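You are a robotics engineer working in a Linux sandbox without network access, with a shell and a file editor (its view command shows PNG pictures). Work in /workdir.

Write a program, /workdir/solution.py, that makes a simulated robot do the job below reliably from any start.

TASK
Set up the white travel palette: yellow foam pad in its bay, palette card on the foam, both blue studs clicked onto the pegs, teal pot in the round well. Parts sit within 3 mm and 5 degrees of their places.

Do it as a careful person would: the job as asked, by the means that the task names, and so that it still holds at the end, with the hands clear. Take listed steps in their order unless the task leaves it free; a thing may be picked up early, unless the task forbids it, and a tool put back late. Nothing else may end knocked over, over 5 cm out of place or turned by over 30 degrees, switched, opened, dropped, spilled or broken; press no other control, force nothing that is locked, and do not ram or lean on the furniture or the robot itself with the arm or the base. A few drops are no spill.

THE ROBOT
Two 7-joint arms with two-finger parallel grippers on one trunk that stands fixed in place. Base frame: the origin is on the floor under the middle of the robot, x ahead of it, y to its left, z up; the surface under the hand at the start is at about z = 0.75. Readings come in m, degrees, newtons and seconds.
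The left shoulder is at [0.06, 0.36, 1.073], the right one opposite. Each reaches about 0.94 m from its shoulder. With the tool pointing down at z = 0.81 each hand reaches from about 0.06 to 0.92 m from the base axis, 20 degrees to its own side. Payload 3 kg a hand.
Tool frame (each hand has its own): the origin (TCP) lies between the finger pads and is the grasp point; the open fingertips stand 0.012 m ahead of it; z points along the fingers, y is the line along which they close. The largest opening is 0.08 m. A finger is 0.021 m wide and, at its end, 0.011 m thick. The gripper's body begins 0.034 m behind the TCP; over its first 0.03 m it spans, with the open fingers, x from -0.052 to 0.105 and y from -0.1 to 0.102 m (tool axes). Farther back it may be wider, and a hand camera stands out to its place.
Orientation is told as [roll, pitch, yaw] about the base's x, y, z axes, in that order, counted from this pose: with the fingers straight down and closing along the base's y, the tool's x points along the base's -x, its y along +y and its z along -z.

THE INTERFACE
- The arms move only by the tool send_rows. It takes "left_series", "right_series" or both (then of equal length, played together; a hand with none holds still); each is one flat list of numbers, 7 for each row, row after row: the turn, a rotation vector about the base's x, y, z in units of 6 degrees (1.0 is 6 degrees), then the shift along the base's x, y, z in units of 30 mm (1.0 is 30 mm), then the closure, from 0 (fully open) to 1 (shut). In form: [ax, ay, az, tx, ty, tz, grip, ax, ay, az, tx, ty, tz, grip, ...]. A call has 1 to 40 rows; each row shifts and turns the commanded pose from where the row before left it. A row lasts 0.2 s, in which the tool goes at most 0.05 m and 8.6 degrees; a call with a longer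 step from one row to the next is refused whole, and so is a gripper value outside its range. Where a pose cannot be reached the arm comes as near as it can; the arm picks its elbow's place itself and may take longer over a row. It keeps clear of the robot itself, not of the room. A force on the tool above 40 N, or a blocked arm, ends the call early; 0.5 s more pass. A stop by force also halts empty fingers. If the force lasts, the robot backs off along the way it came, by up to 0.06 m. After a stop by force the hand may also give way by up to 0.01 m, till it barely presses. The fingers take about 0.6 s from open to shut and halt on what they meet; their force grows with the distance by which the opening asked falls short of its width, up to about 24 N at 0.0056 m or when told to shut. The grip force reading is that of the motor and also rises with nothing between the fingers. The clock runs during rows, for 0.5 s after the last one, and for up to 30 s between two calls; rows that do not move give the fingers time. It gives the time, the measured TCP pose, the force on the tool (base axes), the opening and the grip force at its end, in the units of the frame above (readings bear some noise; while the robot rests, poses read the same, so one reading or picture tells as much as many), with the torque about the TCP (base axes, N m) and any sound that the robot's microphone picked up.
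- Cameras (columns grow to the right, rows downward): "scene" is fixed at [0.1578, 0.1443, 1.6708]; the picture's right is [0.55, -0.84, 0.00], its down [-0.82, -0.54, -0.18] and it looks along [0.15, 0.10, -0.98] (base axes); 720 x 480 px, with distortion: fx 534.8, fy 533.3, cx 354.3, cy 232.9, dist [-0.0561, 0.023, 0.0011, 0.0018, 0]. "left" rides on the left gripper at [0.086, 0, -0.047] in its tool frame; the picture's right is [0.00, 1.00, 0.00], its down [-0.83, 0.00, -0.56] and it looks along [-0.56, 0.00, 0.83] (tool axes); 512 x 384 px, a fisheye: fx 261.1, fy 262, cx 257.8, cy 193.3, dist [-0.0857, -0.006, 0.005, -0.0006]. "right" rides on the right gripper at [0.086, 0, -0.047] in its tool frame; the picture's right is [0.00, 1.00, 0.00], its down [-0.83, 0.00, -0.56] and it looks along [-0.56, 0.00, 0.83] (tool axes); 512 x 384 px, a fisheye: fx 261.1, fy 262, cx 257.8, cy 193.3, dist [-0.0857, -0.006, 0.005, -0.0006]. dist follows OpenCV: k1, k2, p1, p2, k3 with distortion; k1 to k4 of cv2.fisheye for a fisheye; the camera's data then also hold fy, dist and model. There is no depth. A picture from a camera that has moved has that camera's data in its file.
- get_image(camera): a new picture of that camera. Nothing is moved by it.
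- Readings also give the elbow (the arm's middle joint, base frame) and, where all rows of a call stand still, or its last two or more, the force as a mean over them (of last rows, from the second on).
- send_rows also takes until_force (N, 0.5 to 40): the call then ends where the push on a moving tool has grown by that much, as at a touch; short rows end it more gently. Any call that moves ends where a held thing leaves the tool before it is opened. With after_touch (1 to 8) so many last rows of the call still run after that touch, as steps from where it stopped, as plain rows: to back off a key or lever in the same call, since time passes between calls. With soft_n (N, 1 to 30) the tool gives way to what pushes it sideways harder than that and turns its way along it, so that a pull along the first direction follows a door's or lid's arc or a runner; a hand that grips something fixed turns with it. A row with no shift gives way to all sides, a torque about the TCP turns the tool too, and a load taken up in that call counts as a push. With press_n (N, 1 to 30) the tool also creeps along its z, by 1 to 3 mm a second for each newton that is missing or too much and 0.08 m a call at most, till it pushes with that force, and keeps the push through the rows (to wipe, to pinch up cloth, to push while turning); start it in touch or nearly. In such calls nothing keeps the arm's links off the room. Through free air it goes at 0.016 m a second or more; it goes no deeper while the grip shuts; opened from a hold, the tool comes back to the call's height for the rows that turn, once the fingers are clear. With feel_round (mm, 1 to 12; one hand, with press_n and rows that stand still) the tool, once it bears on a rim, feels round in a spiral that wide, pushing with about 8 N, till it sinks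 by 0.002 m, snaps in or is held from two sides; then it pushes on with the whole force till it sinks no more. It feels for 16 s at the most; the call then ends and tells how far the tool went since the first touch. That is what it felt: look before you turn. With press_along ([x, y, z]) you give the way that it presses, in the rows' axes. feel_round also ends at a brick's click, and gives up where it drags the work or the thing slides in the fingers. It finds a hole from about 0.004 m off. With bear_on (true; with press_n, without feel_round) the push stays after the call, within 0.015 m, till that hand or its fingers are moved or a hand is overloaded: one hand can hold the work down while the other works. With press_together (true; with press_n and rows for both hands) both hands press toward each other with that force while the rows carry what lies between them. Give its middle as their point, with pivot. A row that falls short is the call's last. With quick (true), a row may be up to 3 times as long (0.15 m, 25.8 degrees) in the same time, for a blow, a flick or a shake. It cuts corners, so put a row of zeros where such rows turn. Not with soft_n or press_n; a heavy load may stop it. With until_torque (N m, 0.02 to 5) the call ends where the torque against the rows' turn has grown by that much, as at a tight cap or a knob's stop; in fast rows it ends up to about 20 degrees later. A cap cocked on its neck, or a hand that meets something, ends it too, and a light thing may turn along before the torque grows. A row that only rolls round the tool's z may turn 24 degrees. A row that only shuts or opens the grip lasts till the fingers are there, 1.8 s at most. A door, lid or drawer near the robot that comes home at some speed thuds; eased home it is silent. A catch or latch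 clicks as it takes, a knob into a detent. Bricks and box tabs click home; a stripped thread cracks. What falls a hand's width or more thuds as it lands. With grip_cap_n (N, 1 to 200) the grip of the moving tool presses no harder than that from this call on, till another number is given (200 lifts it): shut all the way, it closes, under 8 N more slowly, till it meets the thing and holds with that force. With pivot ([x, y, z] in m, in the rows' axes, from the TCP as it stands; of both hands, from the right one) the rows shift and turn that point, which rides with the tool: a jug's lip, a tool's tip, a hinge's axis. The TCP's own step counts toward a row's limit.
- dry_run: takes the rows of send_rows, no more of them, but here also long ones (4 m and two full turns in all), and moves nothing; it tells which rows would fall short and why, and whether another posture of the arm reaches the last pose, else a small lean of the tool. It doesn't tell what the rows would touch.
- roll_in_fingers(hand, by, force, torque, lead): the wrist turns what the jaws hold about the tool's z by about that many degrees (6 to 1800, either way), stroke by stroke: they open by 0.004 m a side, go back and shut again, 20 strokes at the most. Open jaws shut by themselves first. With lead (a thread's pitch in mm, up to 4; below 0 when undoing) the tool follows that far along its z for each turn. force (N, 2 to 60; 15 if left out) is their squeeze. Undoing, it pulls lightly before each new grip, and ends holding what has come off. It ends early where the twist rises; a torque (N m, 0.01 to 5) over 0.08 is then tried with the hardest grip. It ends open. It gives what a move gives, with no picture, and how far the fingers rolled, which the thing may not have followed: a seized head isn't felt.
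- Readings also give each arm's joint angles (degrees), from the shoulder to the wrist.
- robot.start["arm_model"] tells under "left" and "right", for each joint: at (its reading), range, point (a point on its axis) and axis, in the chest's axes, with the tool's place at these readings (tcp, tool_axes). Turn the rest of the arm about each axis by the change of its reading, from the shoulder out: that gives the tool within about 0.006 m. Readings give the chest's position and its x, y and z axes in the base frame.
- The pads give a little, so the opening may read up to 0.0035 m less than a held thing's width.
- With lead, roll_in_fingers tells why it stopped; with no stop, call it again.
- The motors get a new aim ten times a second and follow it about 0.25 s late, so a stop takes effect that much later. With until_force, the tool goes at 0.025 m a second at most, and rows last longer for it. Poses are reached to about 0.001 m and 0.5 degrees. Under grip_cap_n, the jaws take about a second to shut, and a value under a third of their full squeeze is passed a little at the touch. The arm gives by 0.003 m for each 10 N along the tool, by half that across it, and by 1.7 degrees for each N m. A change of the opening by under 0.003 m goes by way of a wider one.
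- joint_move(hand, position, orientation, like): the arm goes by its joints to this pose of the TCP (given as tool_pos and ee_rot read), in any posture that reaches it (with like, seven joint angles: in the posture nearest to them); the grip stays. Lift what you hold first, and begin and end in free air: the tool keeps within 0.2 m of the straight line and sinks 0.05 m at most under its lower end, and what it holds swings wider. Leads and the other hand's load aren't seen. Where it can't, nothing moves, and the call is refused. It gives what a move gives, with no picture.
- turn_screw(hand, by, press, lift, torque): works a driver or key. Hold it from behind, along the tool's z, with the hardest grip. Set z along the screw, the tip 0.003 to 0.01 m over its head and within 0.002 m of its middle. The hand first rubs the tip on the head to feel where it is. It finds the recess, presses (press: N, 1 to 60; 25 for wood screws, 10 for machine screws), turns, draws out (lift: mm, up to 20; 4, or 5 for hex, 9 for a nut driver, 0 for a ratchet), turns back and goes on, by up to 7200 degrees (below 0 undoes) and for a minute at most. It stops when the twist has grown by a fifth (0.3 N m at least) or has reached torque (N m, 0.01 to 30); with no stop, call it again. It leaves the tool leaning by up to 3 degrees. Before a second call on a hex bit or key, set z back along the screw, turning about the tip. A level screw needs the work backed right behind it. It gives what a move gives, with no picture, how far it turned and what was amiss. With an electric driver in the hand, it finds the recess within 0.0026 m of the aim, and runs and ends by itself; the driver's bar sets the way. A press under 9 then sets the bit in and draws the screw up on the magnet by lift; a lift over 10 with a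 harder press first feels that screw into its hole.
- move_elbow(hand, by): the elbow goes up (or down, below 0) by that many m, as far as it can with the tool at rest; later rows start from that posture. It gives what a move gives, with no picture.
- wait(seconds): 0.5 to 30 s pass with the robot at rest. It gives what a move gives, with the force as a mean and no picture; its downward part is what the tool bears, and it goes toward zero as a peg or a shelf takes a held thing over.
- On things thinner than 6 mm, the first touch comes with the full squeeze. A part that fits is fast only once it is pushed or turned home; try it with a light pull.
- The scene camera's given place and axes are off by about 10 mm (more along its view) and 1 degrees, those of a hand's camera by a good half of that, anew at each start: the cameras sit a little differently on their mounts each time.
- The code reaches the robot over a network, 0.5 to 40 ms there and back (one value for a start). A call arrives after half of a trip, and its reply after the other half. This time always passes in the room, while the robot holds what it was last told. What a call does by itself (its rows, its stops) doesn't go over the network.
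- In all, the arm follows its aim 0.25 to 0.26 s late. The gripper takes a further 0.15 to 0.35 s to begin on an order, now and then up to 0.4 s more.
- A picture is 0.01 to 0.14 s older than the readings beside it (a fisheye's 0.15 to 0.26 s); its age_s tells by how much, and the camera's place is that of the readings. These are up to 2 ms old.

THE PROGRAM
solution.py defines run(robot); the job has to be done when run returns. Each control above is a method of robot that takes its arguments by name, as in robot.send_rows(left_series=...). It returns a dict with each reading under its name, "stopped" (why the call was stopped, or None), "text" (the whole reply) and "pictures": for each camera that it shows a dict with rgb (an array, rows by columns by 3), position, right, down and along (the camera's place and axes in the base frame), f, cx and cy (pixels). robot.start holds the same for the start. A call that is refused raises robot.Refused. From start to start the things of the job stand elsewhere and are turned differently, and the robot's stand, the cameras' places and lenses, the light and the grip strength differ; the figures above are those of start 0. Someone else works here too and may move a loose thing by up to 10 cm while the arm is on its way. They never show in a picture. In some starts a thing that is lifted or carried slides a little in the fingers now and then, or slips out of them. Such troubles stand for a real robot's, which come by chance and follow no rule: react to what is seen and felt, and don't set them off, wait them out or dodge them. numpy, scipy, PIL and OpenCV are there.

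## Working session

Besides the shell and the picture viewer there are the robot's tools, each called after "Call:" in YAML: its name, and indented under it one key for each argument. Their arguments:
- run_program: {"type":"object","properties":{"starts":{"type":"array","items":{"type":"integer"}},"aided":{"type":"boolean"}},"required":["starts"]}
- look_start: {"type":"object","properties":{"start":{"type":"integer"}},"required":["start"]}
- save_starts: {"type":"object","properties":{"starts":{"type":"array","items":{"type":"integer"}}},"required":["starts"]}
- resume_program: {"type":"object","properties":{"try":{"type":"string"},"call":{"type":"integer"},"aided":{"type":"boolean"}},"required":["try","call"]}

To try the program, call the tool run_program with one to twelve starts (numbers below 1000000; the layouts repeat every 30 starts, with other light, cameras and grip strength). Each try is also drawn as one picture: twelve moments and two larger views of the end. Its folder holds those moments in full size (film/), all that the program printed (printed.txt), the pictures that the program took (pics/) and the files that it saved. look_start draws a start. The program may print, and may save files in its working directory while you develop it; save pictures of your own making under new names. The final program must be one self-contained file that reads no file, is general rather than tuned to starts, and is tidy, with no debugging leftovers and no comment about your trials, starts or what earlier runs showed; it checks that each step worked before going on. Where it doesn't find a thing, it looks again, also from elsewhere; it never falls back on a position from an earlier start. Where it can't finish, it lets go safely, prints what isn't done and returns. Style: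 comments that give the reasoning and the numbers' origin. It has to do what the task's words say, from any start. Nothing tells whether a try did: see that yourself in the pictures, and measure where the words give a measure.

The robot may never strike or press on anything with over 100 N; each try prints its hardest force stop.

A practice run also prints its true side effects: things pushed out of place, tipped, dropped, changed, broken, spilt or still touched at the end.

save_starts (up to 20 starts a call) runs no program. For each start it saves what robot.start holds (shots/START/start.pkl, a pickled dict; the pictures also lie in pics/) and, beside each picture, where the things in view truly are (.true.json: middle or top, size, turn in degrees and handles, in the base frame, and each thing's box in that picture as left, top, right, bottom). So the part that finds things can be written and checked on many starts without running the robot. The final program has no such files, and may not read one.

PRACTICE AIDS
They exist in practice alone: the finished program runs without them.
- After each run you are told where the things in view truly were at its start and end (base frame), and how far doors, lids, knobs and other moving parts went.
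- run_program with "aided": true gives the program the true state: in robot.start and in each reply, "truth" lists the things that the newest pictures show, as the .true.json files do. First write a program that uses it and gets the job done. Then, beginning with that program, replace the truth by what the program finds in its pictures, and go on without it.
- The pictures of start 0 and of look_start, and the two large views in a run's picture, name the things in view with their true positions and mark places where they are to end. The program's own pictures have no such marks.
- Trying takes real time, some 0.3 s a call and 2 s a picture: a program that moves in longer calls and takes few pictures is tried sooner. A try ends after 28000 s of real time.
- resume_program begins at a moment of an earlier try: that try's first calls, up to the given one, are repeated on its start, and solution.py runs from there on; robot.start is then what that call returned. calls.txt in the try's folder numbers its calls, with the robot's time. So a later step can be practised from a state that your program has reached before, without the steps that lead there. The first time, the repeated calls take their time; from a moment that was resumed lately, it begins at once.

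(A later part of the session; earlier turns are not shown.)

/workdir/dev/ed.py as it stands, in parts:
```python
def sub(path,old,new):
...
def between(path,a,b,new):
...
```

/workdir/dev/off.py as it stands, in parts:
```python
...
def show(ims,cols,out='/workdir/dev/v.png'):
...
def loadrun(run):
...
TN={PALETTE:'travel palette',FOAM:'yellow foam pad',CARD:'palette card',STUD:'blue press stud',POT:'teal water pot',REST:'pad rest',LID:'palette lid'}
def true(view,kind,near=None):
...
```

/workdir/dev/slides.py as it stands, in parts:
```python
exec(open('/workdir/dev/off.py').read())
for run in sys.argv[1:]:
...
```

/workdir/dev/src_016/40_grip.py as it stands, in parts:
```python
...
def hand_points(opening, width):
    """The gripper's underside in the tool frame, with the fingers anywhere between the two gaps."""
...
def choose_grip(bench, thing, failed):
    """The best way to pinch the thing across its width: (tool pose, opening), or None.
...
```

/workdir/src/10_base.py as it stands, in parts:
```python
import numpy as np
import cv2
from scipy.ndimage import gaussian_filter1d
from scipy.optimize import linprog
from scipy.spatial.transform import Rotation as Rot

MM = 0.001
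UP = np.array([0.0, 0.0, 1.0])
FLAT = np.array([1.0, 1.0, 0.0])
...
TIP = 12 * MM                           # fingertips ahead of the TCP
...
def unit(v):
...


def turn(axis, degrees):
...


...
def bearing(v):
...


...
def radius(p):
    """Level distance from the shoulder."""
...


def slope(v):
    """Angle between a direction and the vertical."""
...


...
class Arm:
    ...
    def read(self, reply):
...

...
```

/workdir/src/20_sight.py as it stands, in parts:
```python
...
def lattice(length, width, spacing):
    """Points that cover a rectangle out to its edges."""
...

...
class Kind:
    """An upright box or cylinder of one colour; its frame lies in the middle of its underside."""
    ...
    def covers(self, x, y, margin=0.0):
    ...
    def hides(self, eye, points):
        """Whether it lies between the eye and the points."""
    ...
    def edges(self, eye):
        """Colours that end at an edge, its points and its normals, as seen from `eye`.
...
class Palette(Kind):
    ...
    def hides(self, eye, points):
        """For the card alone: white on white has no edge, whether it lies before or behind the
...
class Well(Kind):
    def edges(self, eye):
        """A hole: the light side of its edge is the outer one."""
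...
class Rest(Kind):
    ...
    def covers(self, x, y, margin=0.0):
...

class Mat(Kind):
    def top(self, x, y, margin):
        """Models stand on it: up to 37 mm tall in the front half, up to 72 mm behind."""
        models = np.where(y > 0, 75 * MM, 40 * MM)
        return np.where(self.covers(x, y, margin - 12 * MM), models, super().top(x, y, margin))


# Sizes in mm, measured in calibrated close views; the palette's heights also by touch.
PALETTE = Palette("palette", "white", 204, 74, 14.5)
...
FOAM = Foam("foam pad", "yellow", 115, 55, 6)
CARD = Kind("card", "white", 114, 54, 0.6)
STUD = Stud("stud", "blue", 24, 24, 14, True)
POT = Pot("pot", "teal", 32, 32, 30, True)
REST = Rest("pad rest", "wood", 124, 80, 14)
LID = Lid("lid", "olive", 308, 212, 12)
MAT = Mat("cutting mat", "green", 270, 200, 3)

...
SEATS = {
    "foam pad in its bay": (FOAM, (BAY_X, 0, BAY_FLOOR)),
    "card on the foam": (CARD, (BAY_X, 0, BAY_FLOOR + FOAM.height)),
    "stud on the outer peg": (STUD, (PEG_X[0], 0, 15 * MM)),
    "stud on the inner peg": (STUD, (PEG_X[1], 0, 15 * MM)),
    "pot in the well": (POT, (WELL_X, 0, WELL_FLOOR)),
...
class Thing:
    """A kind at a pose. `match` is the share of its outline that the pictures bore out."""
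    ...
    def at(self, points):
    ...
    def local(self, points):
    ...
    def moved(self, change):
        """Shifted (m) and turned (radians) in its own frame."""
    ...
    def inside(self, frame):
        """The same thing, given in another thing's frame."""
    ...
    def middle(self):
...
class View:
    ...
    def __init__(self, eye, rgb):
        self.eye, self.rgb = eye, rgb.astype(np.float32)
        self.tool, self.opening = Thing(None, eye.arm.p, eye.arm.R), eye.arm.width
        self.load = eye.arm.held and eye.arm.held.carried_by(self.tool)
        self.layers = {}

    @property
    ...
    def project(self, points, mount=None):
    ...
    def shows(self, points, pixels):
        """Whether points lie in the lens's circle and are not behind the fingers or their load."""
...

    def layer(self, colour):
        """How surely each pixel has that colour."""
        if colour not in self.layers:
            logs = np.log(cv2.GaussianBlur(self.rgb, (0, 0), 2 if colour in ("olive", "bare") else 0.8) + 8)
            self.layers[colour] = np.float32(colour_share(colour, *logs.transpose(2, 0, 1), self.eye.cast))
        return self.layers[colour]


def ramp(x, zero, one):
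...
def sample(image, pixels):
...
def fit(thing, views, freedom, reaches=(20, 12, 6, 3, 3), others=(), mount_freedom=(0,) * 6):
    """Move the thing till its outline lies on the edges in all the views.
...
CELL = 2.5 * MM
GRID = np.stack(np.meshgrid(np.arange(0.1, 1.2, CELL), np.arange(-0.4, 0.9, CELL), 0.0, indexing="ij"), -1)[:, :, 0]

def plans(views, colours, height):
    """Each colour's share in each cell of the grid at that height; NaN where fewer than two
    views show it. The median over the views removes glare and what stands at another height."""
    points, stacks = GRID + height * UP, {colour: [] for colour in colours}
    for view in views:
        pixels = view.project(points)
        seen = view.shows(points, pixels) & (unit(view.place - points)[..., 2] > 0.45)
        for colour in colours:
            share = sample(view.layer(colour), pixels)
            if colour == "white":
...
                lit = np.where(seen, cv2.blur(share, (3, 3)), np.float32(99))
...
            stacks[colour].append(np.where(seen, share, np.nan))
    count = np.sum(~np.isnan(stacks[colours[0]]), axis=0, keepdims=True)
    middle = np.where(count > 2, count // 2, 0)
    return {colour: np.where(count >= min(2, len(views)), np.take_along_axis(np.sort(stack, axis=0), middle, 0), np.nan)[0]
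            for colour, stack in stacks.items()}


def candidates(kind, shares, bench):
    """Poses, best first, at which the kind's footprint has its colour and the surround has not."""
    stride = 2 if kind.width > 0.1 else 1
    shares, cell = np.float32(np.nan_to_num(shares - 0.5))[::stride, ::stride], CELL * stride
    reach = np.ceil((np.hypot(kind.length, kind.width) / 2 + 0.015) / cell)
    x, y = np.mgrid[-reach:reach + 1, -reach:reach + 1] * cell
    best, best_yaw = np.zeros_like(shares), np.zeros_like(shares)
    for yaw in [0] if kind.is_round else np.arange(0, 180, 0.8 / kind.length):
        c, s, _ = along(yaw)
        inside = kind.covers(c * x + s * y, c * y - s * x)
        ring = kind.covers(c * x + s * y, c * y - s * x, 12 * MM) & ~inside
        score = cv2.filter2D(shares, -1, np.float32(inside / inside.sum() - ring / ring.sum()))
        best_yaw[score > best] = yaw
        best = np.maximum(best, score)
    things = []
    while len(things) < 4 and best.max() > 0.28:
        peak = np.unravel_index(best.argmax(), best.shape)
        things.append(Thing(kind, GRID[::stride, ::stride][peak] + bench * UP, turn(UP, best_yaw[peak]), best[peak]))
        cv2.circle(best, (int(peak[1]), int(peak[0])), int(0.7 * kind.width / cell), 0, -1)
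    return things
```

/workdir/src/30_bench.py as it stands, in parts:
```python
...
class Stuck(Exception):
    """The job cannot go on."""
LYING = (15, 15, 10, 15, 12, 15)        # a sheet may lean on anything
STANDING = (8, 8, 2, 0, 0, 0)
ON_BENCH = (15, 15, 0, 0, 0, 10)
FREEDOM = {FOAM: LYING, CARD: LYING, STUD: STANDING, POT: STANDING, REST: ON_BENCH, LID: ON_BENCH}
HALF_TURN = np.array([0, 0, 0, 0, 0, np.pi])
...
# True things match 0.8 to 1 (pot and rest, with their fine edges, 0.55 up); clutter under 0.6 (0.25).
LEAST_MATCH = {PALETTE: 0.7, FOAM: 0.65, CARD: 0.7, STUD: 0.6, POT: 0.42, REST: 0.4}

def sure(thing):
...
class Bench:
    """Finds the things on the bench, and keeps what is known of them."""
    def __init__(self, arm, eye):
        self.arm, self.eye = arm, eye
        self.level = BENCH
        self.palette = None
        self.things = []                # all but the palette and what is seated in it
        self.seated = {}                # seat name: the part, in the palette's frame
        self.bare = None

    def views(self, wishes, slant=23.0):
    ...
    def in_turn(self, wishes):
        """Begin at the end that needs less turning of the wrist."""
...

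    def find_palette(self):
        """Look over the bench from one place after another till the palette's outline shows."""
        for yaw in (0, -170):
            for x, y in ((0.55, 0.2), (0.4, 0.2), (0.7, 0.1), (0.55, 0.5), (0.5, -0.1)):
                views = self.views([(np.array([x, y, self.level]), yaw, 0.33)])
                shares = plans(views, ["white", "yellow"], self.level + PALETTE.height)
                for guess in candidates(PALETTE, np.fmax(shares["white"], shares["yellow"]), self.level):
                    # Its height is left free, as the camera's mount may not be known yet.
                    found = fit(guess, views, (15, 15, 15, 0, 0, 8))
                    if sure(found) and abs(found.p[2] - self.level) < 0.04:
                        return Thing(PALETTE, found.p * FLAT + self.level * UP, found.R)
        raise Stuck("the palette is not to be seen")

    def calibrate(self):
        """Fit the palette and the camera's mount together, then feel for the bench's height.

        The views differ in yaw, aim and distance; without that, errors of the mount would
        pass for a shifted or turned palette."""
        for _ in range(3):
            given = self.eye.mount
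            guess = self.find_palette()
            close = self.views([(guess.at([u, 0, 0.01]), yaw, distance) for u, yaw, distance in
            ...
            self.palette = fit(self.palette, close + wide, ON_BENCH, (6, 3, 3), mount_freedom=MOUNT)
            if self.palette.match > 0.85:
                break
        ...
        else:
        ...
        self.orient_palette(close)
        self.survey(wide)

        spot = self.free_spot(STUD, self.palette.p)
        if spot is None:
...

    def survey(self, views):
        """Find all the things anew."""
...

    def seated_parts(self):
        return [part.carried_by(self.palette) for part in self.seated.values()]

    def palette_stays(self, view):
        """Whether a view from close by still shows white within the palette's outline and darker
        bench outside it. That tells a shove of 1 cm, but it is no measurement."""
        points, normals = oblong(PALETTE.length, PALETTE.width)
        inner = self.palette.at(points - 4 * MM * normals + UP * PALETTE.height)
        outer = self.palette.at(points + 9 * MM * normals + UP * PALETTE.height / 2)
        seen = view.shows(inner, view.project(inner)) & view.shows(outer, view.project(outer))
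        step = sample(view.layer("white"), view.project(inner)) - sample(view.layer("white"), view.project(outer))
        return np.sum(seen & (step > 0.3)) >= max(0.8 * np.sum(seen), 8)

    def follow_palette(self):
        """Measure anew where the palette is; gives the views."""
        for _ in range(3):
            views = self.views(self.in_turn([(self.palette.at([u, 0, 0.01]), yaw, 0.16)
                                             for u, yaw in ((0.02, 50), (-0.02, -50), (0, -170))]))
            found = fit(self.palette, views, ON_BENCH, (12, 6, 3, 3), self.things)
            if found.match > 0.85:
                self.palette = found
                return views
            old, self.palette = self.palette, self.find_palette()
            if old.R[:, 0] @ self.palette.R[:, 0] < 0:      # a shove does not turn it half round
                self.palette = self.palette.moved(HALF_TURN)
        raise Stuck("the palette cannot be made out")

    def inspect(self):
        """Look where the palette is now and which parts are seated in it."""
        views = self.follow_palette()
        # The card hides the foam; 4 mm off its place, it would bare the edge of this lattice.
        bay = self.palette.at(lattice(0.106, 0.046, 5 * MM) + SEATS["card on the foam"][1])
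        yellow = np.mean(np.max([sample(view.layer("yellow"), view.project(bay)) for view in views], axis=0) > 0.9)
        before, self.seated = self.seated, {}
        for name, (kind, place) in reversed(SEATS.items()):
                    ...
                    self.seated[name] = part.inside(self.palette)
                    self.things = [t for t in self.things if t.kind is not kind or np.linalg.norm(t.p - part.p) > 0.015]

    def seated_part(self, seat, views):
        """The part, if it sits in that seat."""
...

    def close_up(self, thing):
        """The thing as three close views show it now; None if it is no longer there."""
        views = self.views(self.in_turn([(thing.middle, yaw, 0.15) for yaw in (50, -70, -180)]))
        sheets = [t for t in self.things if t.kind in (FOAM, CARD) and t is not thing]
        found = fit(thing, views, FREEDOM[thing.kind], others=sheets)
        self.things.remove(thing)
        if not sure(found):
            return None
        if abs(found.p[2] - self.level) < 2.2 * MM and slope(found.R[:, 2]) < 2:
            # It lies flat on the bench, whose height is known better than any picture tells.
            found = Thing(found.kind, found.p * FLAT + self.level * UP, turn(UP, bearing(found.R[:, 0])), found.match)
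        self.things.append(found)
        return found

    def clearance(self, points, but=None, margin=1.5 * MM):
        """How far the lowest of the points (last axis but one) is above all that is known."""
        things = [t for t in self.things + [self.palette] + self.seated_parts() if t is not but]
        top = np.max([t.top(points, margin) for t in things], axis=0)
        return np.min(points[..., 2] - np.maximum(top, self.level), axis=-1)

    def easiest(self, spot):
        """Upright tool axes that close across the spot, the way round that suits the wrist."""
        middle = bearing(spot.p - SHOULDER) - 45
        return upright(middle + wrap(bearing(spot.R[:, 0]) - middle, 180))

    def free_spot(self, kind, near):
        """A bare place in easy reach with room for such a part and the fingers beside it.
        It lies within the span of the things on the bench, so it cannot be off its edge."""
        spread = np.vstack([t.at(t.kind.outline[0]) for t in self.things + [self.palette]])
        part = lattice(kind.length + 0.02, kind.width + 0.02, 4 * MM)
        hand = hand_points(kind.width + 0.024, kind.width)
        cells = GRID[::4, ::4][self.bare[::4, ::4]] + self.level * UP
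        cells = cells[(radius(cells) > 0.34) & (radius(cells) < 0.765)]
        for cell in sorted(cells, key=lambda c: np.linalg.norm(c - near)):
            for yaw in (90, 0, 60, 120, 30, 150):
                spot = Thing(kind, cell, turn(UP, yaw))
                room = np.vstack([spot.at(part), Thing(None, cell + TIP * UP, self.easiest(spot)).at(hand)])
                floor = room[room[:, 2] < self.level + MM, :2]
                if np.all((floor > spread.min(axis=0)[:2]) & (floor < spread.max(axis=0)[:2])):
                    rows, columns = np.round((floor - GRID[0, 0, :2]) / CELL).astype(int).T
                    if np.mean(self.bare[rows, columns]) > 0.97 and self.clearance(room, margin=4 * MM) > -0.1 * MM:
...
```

```bash
cd /workdir
cat > /tmp/e.py <<'E'
exec(open('/workdir/dev/ed.py').read())
f='src/20_sight.py'
between(f,"class Mat(Kind):","# Sizes in mm","")
sub(f,'MAT = Mat(','MAT = Kind(')
between(f,"def plans(views","def candidates(",'''def cell_of(points):
    """The index of the points' cells in the grid."""
    index = np.clip(np.round((points - GRID[0, 0])[..., :2] / CELL), 0, np.array(GRID.shape[:2]) - 1)
    return tuple(np.moveaxis(index.astype(int), -1, 0))


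def grown(mask, distance):
    """A mask of the grid, widened all round by that distance, or shrunk if that is negative."""
    size = 2 * round(abs(distance) / CELL) + 1
    disc = cv2.getStructuringElement(cv2.MORPH_ELLIPSE, (size, size))
    return (cv2.dilate if distance > 0 else cv2.erode)(np.uint8(mask), disc) > 0


def plan(views, colour, height):
    """The colour's share in each cell of the grid at that height; NaN where fewer than two
    views show it. The median over the views removes glare and what stands at another height."""
    stack = []
    for view in views:
        pixels, seen = view.grid(height)
        share = sample(view.layer(colour), pixels)
        if colour == "white":
            # Exposure varies, so white means much lighter than the bench within 6 cm.
            lit = np.where(seen, cv2.blur(share, (3, 3)), np.float32(99))
            share = ramp(share - cv2.morphologyEx(lit, cv2.MORPH_OPEN, np.ones((49, 49))), 0.3, 0.8)
        stack.append(np.where(seen, share, np.nan))
    count = np.sum(~np.isnan(stack), axis=0)
    median = np.take_along_axis(np.sort(stack, axis=0), np.where(count > 2, count // 2, 0)[None], 0)[0]
    return np.where(count >= min(2, len(views)), median, np.nan)


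''')
sub(f,"        self.layers = {}\n","        self.layers, self.grids = {}, {}\n")
sub(f,'''    def layer(self, colour):''','''    def grid(self, height):
        """The pixels of the grid's cells at that height, and which of them are well in view."""
        if height not in self.grids:
            points = GRID + height * UP
            pixels = self.project(points)
            self.grids[height] = pixels, self.shows(points, pixels) & (unit(self.place - points)[..., 2] > 0.45)
        return self.grids[height]

    def layer(self, colour):''')

f='src/30_bench.py'
sub(f,"STANDING = (8, 8, 2, 0, 0, 0)\n","STANDING = (8, 8, 6, 12, 12, 0)\n")
sub(f,"        self.bare = None\n",'''        self.bare = self.hull = None    # masks of the grid: the bare bench, and all of its top
        self.relief = 0 * GRID[..., 2]  # heights of the models on the cutting mat
''')
between(f,"    def find_palette(self):","    def calibrate(self):",'''    def find_palette(self):
        """Look over the bench from one place after another till the palette's outline shows.
        If it shows nowhere in full, a sheet may lie across it, and the best likeness has to do."""
        best = Thing(PALETTE, UP, match=0.5)
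        for yaw, (x, y) in product((0, -170), ((0.55, 0.2), (0.4, 0.2), (0.7, 0.1), (0.55, 0.5), (0.5, -0.1))):
            views = self.views([(np.array([x, y, self.level]), yaw, 0.33)])
            shares = np.fmax(*(plan(views, colour, self.level + PALETTE.height) for colour in ("white", "yellow")))
            for guess in candidates(PALETTE, shares, self.level):
                # Its height is left free, as the camera's mount may not be known yet.
                found = fit(guess, views, (15, 15, 15, 0, 0, 8))
                if found.match > best.match and abs(found.p[2] - self.level) < 0.04:
                    best = Thing(PALETTE, found.p * FLAT + self.level * UP, found.R, found.match)
            if sure(best):
                break
        if best.match == 0.5:
            raise Stuck("the palette is not to be seen")
        return best

''')
sub('src/10_base.py',"import numpy as np\nimport cv2\n","from itertools import product\n\nimport cv2\nimport numpy as np\n")
sub(f,"        self.survey(wide)\n","        self.survey(wide, close)\n")
between(f,"    def survey(self, views):","    def seated_parts(self):",'''    def survey(self, wide, close):
        """Find all the things anew: in the overview, or else in the close views of the palette."""
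        self.bare = plan(wide, "bare", self.level + 0.01) > 0.4
        # The bench top is the hull of its largest bare patch; the floor is wood like the rest.
        patches = cv2.findContours(np.uint8(grown(self.bare, -5 * MM)), cv2.RETR_EXTERNAL, cv2.CHAIN_APPROX_SIMPLE)[0]
        hull = cv2.convexHull(max(patches, key=cv2.contourArea))
        self.hull = cv2.fillConvexPoly(np.zeros(self.bare.shape, np.uint8), hull, 1) > 0
        lids = [t for t in self.things if t.kind is LID]
        self.things = []
        for kind, count in ((FOAM, 1), (CARD, 1), (STUD, 2), (POT, 1)):
            self.find(kind, count, wide, 0.0, grown(self.hull, 0.05) & (radius(GRID) < 0.92))
            self.find(kind, count, close, 7 * MM, self.palette.top(GRID, 0.06) > 0)
        self.find(REST, 1, wide, 0.0, grown(self.hull, 5 * MM))
        lids += candidates(LID, self.shares(LID, wide, 0.0), self.level)
        lids = [fit(guess, wide, ON_BENCH, (16, 12, 8, 5), self.things) for guess in lids]
        self.things += sorted(filter(sure, lids), key=lambda t: t.match)[-1:]
        self.map_mat(wide)

    def shares(self, kind, views, base):
        """The plan of a kind's colour, for one that lies about `base` above the bench."""
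        height = self.level + base + (POT.height if kind is POT else 0.01)
        shares = plan(views, kind.colour, height)
        if kind is CARD:
            # White tells nothing on the palette, except where it hides the foam in the bay.
            shares[self.palette.top(GRID, 4 * MM) > 0] = np.nan
            for foam in self.parts(FOAM, seated=True):
                bay = foam.top(GRID, -2 * MM) > 0
                shares[bay] = 1 - plan(views, FOAM.colour, foam.middle[2])[bay]
        if kind in (CARD, REST, LID):
            for sheet in self.parts(FOAM) + self.parts(CARD):
                shares[sheet.top(GRID, 3 * MM) > 0] = np.nan
        return shares

    def find(self, kind, count, views, base, region):
        """Add the best things of the kind that the views show in the region, till all are known."""
        def known():
            return self.parts(kind) + self.parts(kind, seated=True)

        if len(known()) >= count:
            return
        found = []
        for guess in candidates(kind, np.where(region, self.shares(kind, views, base), 0), self.level):
            if kind is not REST:
                guess = self.rested(guess, [self.palette] + self.seated_parts())
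            if kind in (FOAM, CARD):
                guess.p[2] = max(guess.p[2], self.level + 5 * MM)
            reaches = (20, 12, 6, 3, 3) if kind in (FOAM, CARD) or base else (8, 5, 3)
            found.append(fit(guess, views, FREEDOM[kind], reaches, self.screens(guess)))
        for thing in sorted(filter(sure, found), key=lambda t: -t.match):
            # Under glare the foam looks like the card, so nothing may be found twice.
            twice = any(np.linalg.norm(t.at(UP * t.kind.height) - thing.at(UP * kind.height)) < (0.02 if t.kind is kind else 0.003)
                        for t in known() + self.parts(FOAM))
            if not twice and len(known()) < count and -5 * MM < thing.p[2] - self.level < 0.04:
                self.things.append(thing)

    def map_mat(self, views):
        """Whatever else is not green on the cutting mat is a model. Those on its front half
        are up to 37 mm tall, those behind up to 72 mm."""
        green = plan(views, MAT.colour, self.level + 0.01)
        for mat in candidates(MAT, green, self.level)[:1]:
            models = (mat.top(GRID, -12 * MM) > 0) & ~(green > 0.3)
            for thing in self.things + [self.palette]:
                models &= thing.top(GRID, 8 * MM) < 0
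            models = grown(grown(models, -5 * MM), 15 * MM)
            self.relief = models * np.where(GRID[..., 0] > mat.p[0], 75 * MM, 40 * MM)
            self.things.append(mat)

    def parts(self, kind, seated=False):
        return [t for t in (self.seated_parts() if seated else self.things) if t.kind is kind]

    def screens(self, thing):
        """What may hide the thing's edges."""
        sheets = [t for t in self.parts(FOAM) + self.parts(CARD) if t is not thing]
        return sheets + [self.palette] * (thing.kind is CARD)

''')
between(f,"    def palette_stays(self, view):","    def inspect(self):",'''    def palette_stays(self, view):
        """Whether a view from close by still shows white within the palette's outline and darker
        bench outside it. That tells a shove of 1 cm, but it is no measurement."""
        points, normals = PALETTE.outline
        far = np.sum((self.palette.local(view.place) - points) * normals, axis=1) < 0
        inner = self.palette.at(points - 4 * MM * normals + UP * PALETTE.height)
        outer = self.palette.at(points + 7 * MM * normals + np.outer(far, UP * PALETTE.height))
        seen = True
        for ring in (inner, outer):
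            seen &= view.shows(ring, view.project(ring))
            for thing in self.seated_parts() + self.things:
                seen &= ~thing.hides(view.place, ring) | (thing.p[2] < self.level + MM and thing.kind.width > 0.06)
        step = sample(view.layer("white"), view.project(inner)) - sample(view.layer("white"), view.project(outer))
        return np.sum(seen & (step < 0.15)) <= max(0.2 * np.sum(seen), 3)

    def follow_palette(self):
        """Measure anew where the palette is; gives the views. Shoved along its length, it still
        matches 0.62 at the old place, so less than 0.75 counts only after a search."""
        for least in (0.75, 0.55, 0.55):
            views = self.views(self.in_turn([(self.palette.at([u, 0, 0.01]), yaw, 0.16)
                                             for u, yaw in ((0.02, 50), (-0.02, -50), (0, -170))]))
            found = fit(self.palette, views, ON_BENCH, (12, 6, 3, 3), self.things + self.seated_parts())
            if found.match > least:
                self.palette = found
                return views
            old, self.palette = self.palette, self.find_palette()
            if old.R[:, 0] @ self.palette.R[:, 0] < 0:      # a shove does not turn it half round
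                self.palette = self.palette.moved(HALF_TURN)
        raise Stuck("the palette cannot be made out")

''')
sub(f,'''        """Look where the palette is now and which parts are seated in it."""''','''        """Look where the palette is now and which parts are seated in it; gives the views."""''')
sub(f,'''np.linalg.norm(t.p - part.p) > 0.015]
''','''np.linalg.norm(t.p - part.p) > 0.015]
        return views
''')
between(f,"    def close_up(self, thing):","    def easiest(self, spot):",'''    def close_up(self, thing):
        """The thing as three close views show it now; None if it is no longer there."""
        self.things.remove(thing)
        views = self.views(self.in_turn([(thing.middle, yaw, 0.15) for yaw in (50, -70, -180)]))
        screens, supports = self.screens(thing), self.everything()
        found = fit(thing, views, FREEDOM[thing.kind], others=screens)
        # What it rests on gives its height and slope better than the pictures do, if they agree.
        resting = self.rested(found, supports)
        check = fit(resting, views, (3, 3, 2, 0, 0, 0 if thing.kind.is_round else 2), (6, 3, 3), screens)
        if check.match > found.match - 0.08 and abs(check.inside(resting).p[2]) < 2.2 * MM:
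            found = self.rested(check, supports)
        if not sure(found):
            return None
        self.things.append(found)
        return found

    def rested(self, thing, supports):
        """The thing at the same place, with its underside in the plane that clears the supports
        and has its middle lowest."""
        kind = thing.kind
        points = lattice(kind.length, kind.width, 1.5 * MM)
        offsets = points[kind.covers(points[:, 0], points[:, 1], 0.01 * MM)] @ thing.R.T
        heights = self.top(thing.p + offsets, supports) - self.level
        # A hair's cost on slope picks the level plane among equals.
        a, b, c, d, height = linprog([1e-5] * 4 + [1], -np.c_[offsets[:, :2], -offsets[:, :2], np.ones(len(offsets))], -heights).x
        normal = unit(np.array([c - a, d - b, 1]))
        tip = turn(unit(np.cross(thing.R[:, 2], normal)), np.degrees(np.arccos(min(thing.R[:, 2] @ normal, 1))))
        return Thing(kind, thing.p * FLAT + (self.level + height) * UP, tip @ thing.R, thing.match)

    def everything(self, but=None):
        return [t for t in self.things + [self.palette] + self.seated_parts() if t is not but]

    def top(self, points, things, margin=0.0):
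        """The height of the bench, or of the things on it, at the points."""
        return np.maximum(np.max([t.top(points, margin) for t in things], axis=0), self.level)

    def clearance(self, points, but=None, margin=1.5 * MM):
        """How far the lowest of the points (last axis but one) is above all that is known."""
        top = np.maximum(self.top(points, self.everything(but), margin), self.level + self.relief[cell_of(points)])
        return np.min(points[..., 2] - top, axis=-1)

    def amid(self, points):
        """Whether the points lie within the span of the things, and so cannot be off the bench's edge."""
        span = np.vstack([t.at(t.kind.outline[0]) for t in self.everything()])[:, :2]
        return np.all((points[..., :2] > span.min(axis=0)) & (points[..., :2] < span.max(axis=0)))

''')
between(f,"    def free_spot(self, kind, near):",None,'''    def free_spot(self, kind, near):
        """A bare place in easy reach with room for such a part and the fingers beside it."""
        part = lattice(kind.length + 0.02, kind.width + 0.02, 4 * MM)
        hand = hand_points(kind.width + 0.024, kind.width)
        cells = GRID[::4, ::4][self.bare[::4, ::4]] + self.level * UP
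        cells = cells[(radius(cells) > 0.34) & (radius(cells) < 0.765)]
        for cell in sorted(cells, key=lambda c: np.linalg.norm(c - near)):
            for yaw in (90, 0, 60, 120, 30, 150):
                spot = Thing(kind, cell, turn(UP, yaw))
                room = np.vstack([spot.at(part), Thing(None, cell + TIP * UP, self.easiest(spot)).at(hand)])
                floor = room[room[:, 2] < self.level + MM]
                if np.mean(self.bare[cell_of(floor)]) > 0.97 and self.amid(floor) and self.clearance(room, margin=4 * MM) > -0.1 * MM:
                    return spot
        return None
''')
sub(f,"POT: 0.42, REST: 0.4}","POT: 0.42, REST: 0.4, LID: 0.35}")
E
python3 /tmp/e.py && cat > dev/s1.py <<'E'
exec(open('/workdir/dev/off.py').read())
import os
def mk(V,i,seated=()):
    arm=types.SimpleNamespace(); b=Bench(arm,V[0].eye); b.palette=true(V[i],PALETTE)
    for n in seated: b.seated[n]=Thing(*SEATS[n])
    return b
def rep(b,truth):
    o=[]
    for t in b.things:
        if t.kind is MAT: continue
        c=[a for v in truth for a in v.truth if a['name']==TN[t.kind]]
        a=min(c,key=lambda a:np.linalg.norm(t.middle-a['centre'])) if c else None
        e=(t.middle-a['centre'])*1000 if a else np.full(3,999.)
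        o.append(f"{t.kind.name[:4]} m{t.match:.2f} e{np.linalg.norm(e):.1f}"+(f" t{slope(t.R[:,2]):.0f}/{a['tilt']}" if a and (slope(t.R[:,2])>5 or a['tilt']) else ''))
    return ' | '.join(o)
if __name__=='__main__':
  for run in sys.argv[1:]:
    V=loadrun(run)
    tags=[v.tag for v in V]; n=tags.index('pick') if 'pick' in tags else len(V)
    b=mk(V,2); t0=time.time(); k=n-3-6 if len(sys.argv)>0 else 5
    b.survey(V[5:11],V[1:5]); print(run,round(time.time()-t0,1),rep(b,V[5:11]))
E
python3 dev/s1.py $(ls runs | grep -E '^01[56]') 012_start20
```

```text
015_start20 11.0 foam m1.00 e0.8 | card m1.00 e1.0 | stud m0.93 e0.3 | stud m0.92 e0.5 | pot m0.83 e2.7 t11/0 | pad  m0.78 e0.4
015_start36 9.6 foam m0.91 e1.3 | card m1.00 e0.4 | stud m1.00 e2.7 | stud m0.84 e1.4 t6/0 | pot m0.85 e2.0 t8/0 | pad  m0.92 e0.4
015_start39 9.1 foam m0.99 e0.6 t1/1 | card m0.99 e0.6 t1/1 | stud m0.92 e0.4 | stud m0.85 e0.6 | pot m0.70 e0.7 | pad  m0.86 e0.4 | lid m0.60 e0.8
015_start44 11.9 foam m1.00 e0.6 t8/8 | card m1.00 e0.2 t7/8 | stud m0.95 e1.0 | stud m0.89 e0.9 t7/0 | pot m0.71 e0.7 | pad  m0.91 e0.7 | lid m0.64 e1.6
016_start60 9.9 foam m0.83 e0.7 t16/18 | card m1.00 e0.4 | stud m0.91 e0.4 | stud m0.83 e0.8 | pot m0.78 e1.7 t9/6 | pad  m0.75 e0.7 | lid m0.65 e1.5
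016_start61 8.8 foam m0.95 e1.1 t16/16 | card m0.99 e0.4 t18/17 | stud m0.95 e0.7 t6/0 | stud m0.90 e0.5 | pot m0.74 e0.9 | pad  m0.92 e0.6 | lid m0.67 e1.4
016_start62 9.8 foam m0.99 e0.6 | card m0.99 e0.6 | stud m0.87 e0.9 | stud m0.70 e1.4 t11/0 | pot m0.82 e2.8 t10/0 | pad  m0.89 e0.6 | lid m0.64 e0.9
016_start63 10.6 foam m0.84 e0.6 t6/7 | card m0.99 e0.5 t7/7 | stud m0.90 e1.0 | stud m0.90 e0.6 | pot m0.79 e1.4 t6/0 | pad  m0.90 e0.4 | lid m0.66 e2.1
016_start65 8.6 foam m1.00 e1.0 | card m1.00 e0.6 t7/7 | stud m0.93 e1.3 t6/0 | stud m0.88 e1.2 | pot m0.78 e2.4 t12/0 | pad  m0.92 e0.4
016_start68 8.1 foam m1.00 e0.3 t15/16 | card m1.00 e0.8 | stud m0.93 e0.6 | stud m0.87 e1.5 | pot m0.85 e2.5 t9/0 | pad  m0.91 e0.2 | lid m0.66 e1.1
012_start20 11.4 stud m0.60 e1.6 t5/0 | lid m0.60 e2.6
```

```bash
cd /workdir && cat > dev/s2.py <<'E'
__name__='x'
exec(open('/workdir/dev/s1.py').read())
import cProfile,pstats
ims=[]
for run in ('015_start20','015_start36','016_start65','016_start68'):
    V=loadrun(run); b=mk(V,2)
    if run.endswith('68'):
        cProfile.run('b.survey(V[5:11],V[1:5])','/tmp/prof'); pstats.Stats('/tmp/prof').sort_stats('cumtime').print_stats(14)
    else: b.survey(V[5:11],V[1:5])
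    s=b.shares(LID,V[5:11],0)
    im=np.uint8(np.dstack([np.nan_to_num(s,nan=.3)*255,np.nan_to_num(s)*255,np.maximum(np.nan_to_num(s),b.relief*13)*255]))
    lid=[true(v,LID) for v in V[5:11] if true(v,LID)][0]
    r,c=cell_of(lid.at(LID.outline[0])); im[r,c]=(255,0,0)
    for g in candidates(LID,s,.75): r,c=cell_of(g.at(LID.outline[0])); im[r,c]=(0,255,0)
    print(run,[(round(g.match,2),round(fit(g,V[5:11],ON_BENCH,(16,12,8,5),b.things[:-2]).match,2)) for g in candidates(LID,s,.75)], fit(lid,V[5:11],ON_BENCH,(5,),[]).match)
    ims+=[im[::-1,::-1], cv2.resize(V[9].rgb.astype(np.uint8),im.shape[1::-1])]
show(ims,4)
im=cv2.imread('/workdir/dev/v.png'); cv2.imwrite('/workdir/dev/v.png',cv2.resize(im,None,fx=.7,fy=.7,interpolation=cv2.INTER_AREA))
E
python3 dev/s2.py | cut -c1-150 | grep -v '^$'
```

```text
015_start20 [(np.float32(0.47), np.float64(0.28)), (np.float32(0.37), np.float64(0.14))] 0.6395348837209303
015_start36 [(np.float32(0.48), np.float64(0.26)), (np.float32(0.34), np.float64(0.28))] 0.6612244897959184
016_start65 [(np.float32(0.48), np.float64(0.24)), (np.float32(0.34), np.float64(0.06))] 0.6083333333333333
Mon Dec 21 09:39:26 2026    /tmp/prof
         514339 function calls (514322 primitive calls) in 11.651 seconds
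   Ordered by: cumulative time
   List reduced from 314 to 14 due to restriction <14>
   ncalls  tottime  percall  cumtime  percall filename:lineno(function)
       18    0.058    0.003    4.232    0.235 /workdir/src/20_sight.py:344(fit)
        7    0.174    0.025    2.978    0.425 /workdir/src/20_sight.py:415(candidates)
      213    2.739    0.013    2.739    0.013 {filter2D}
     1962    0.212    0.000    2.150    0.001 /workdir/src/20_sight.py:361(misses)
        8    0.073    0.009    2.147    0.268 /workdir/src/20_sight.py:398(plan)
      414    0.382    0.001    1.957    0.005 /workdir/src/20_sight.py:308(find_edges)
    13566    0.872    0.000    1.930    0.000 /workdir/src/20_sight.py:241(project)
        6    0.003    0.000    1.514    0.252 /workdir/src/30_bench.py:134(shares)
       48    0.102    0.002    1.105    0.023 /workdir/src/20_sight.py:258(grid)
        1    0.004    0.004    0.697    0.697 /workdir/src/30_bench.py:171(map_mat)
      606    0.361    0.001    0.579    0.001 /workdir/src/20_sight.py:248(shows)
    30392    0.558    0.000    0.558    0.000 /workdir/src/20_sight.py:172(local)
016_start68 [(np.float32(0.64), np.float64(0.66))] 0.5702479338842975
```

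View /workdir/dev/v.png

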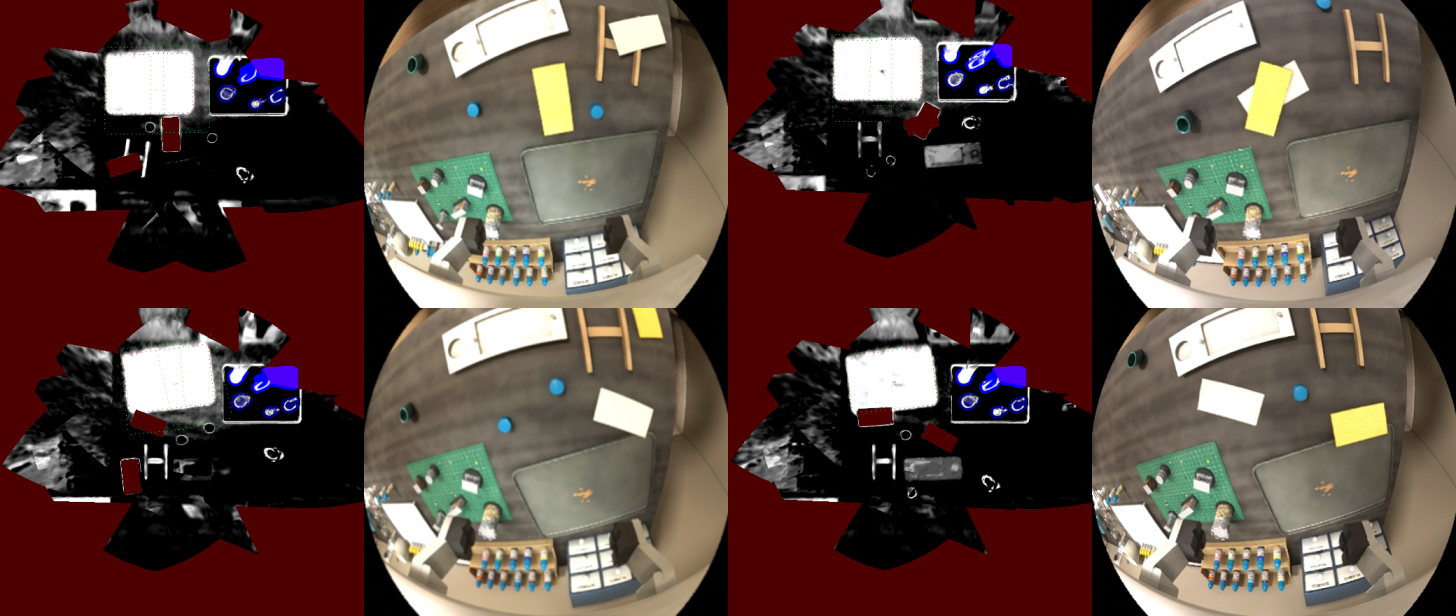

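```bash
cd /workdir && cat > /tmp/e.py <<'E'
exec(open('/workdir/dev/ed.py').read())
sub('src/10_base.py',"from scipy.optimize import linprog\n","from scipy.spatial import ConvexHull\n")
f='src/20_sight.py'
sub(f,'''    stride = 2 if kind.width > 0.1 else 1
''','''    stride, surround = (2, 0.03) if kind.width > 0.1 else (1, 0.012)
''')
sub(f,"/ 2 + 0.015) / cell)","/ 2 + 1.5 * surround) / cell)")
sub(f,"c * y - s * x, 12 * MM) & ~inside","c * y - s * x, surround) & ~inside")
f='src/30_bench.py'
between(f,"    def rested(self, thing, supports):","    def everything(",'''    def rested(self, thing, supports):
        """The thing at the same place, lying on the supports: on that face of their convex
        hull which is under its middle."""
        kind = thing.kind
        points = lattice(kind.length, kind.width, 1.5 * MM)
        points = points[kind.covers(points[:, 0], points[:, 1], 0.01 * MM)] @ thing.R.T
        points[:, 2] = self.top(thing.p + points, supports)
        faces = ConvexHull(np.vstack([points, -UP])).equations
        *normal, offset = min(faces[faces[:, 2] > 0.2], key=lambda face: -face[3] / face[2])
        tip = Rot.align_vectors([normal], [thing.R[:, 2]])[0].as_matrix()
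        return Thing(kind, thing.p * FLAT - offset / normal[2] * UP, tip @ thing.R, thing.match)

''')
E
python3 /tmp/e.py; python3 -c "import scipy;print(scipy.__version__)"; cat > dev/s3.py <<'E'
__name__='x'
exec(open('/workdir/dev/s1.py').read())
for run in ('015_start20','015_start36','016_start65'):
    V=loadrun(run); b=mk(V,2); t0=time.time(); b.survey(V[5:11],V[1:5]); print(run,round(time.time()-t0,1),rep(b,V[5:11]))
V=loadrun('016_start68'); b=mk(V,39,['foam pad in its bay']); b.survey(V[42:48],V[39:42]); print(rep(b,V[42:48]))
b.views=lambda *a:V[39:42]; b.in_turn=lambda w:w
c=b.close_up(b.parts(CARD)[0]); print(c.p*1000,c.match,slope(c.R[:,2]),bearing(c.R[:,0]))
g=choose_grip(b,c,[]); print(g[0].p*1000,slope(g[0].R[:,2]))
V=loadrun('016_start61'); print([(i,v.tag) for i,v in enumerate(V) if v.tag!='views'],len(V))
E
python3 dev/s3.py
```

```text
1.16.1
015_start20 8.1 foam m1.00 e0.8 | card m1.00 e1.0 | stud m0.93 e0.3 | stud m0.92 e0.5 | pot m0.83 e2.7 t11/0 | pad  m0.78 e0.4 | lid m0.66 e1.4
015_start36 5.9 foam m0.91 e1.3 | card m1.00 e0.4 | stud m1.00 e2.7 | stud m0.84 e1.4 t6/0 | pot m0.85 e2.0 t8/0 | pad  m0.92 e0.4 | lid m0.64 e1.7
016_start65 7.0 foam m1.00 e1.0 | card m1.00 e0.6 t7/7 | stud m0.93 e1.3 t6/0 | stud m0.88 e1.2 | pot m0.78 e2.4 t12/0 | pad  m0.92 e0.4 | lid m0.61 e1.3
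card m0.96 e0.7 t4/4 | stud m0.93 e0.6 | stud m0.88 e1.2 | pot m0.86 e2.4 t9/0 | pad  m0.90 e0.5 | lid m0.67 e1.5
[622.93 182.75 768.56] 0.9555555555555556 4.588552367423707 91.99629656192838
[622.9  183.6  779.13] 4.588552367423707
[(14, 'pick'), (15, 'pick')] 28
```

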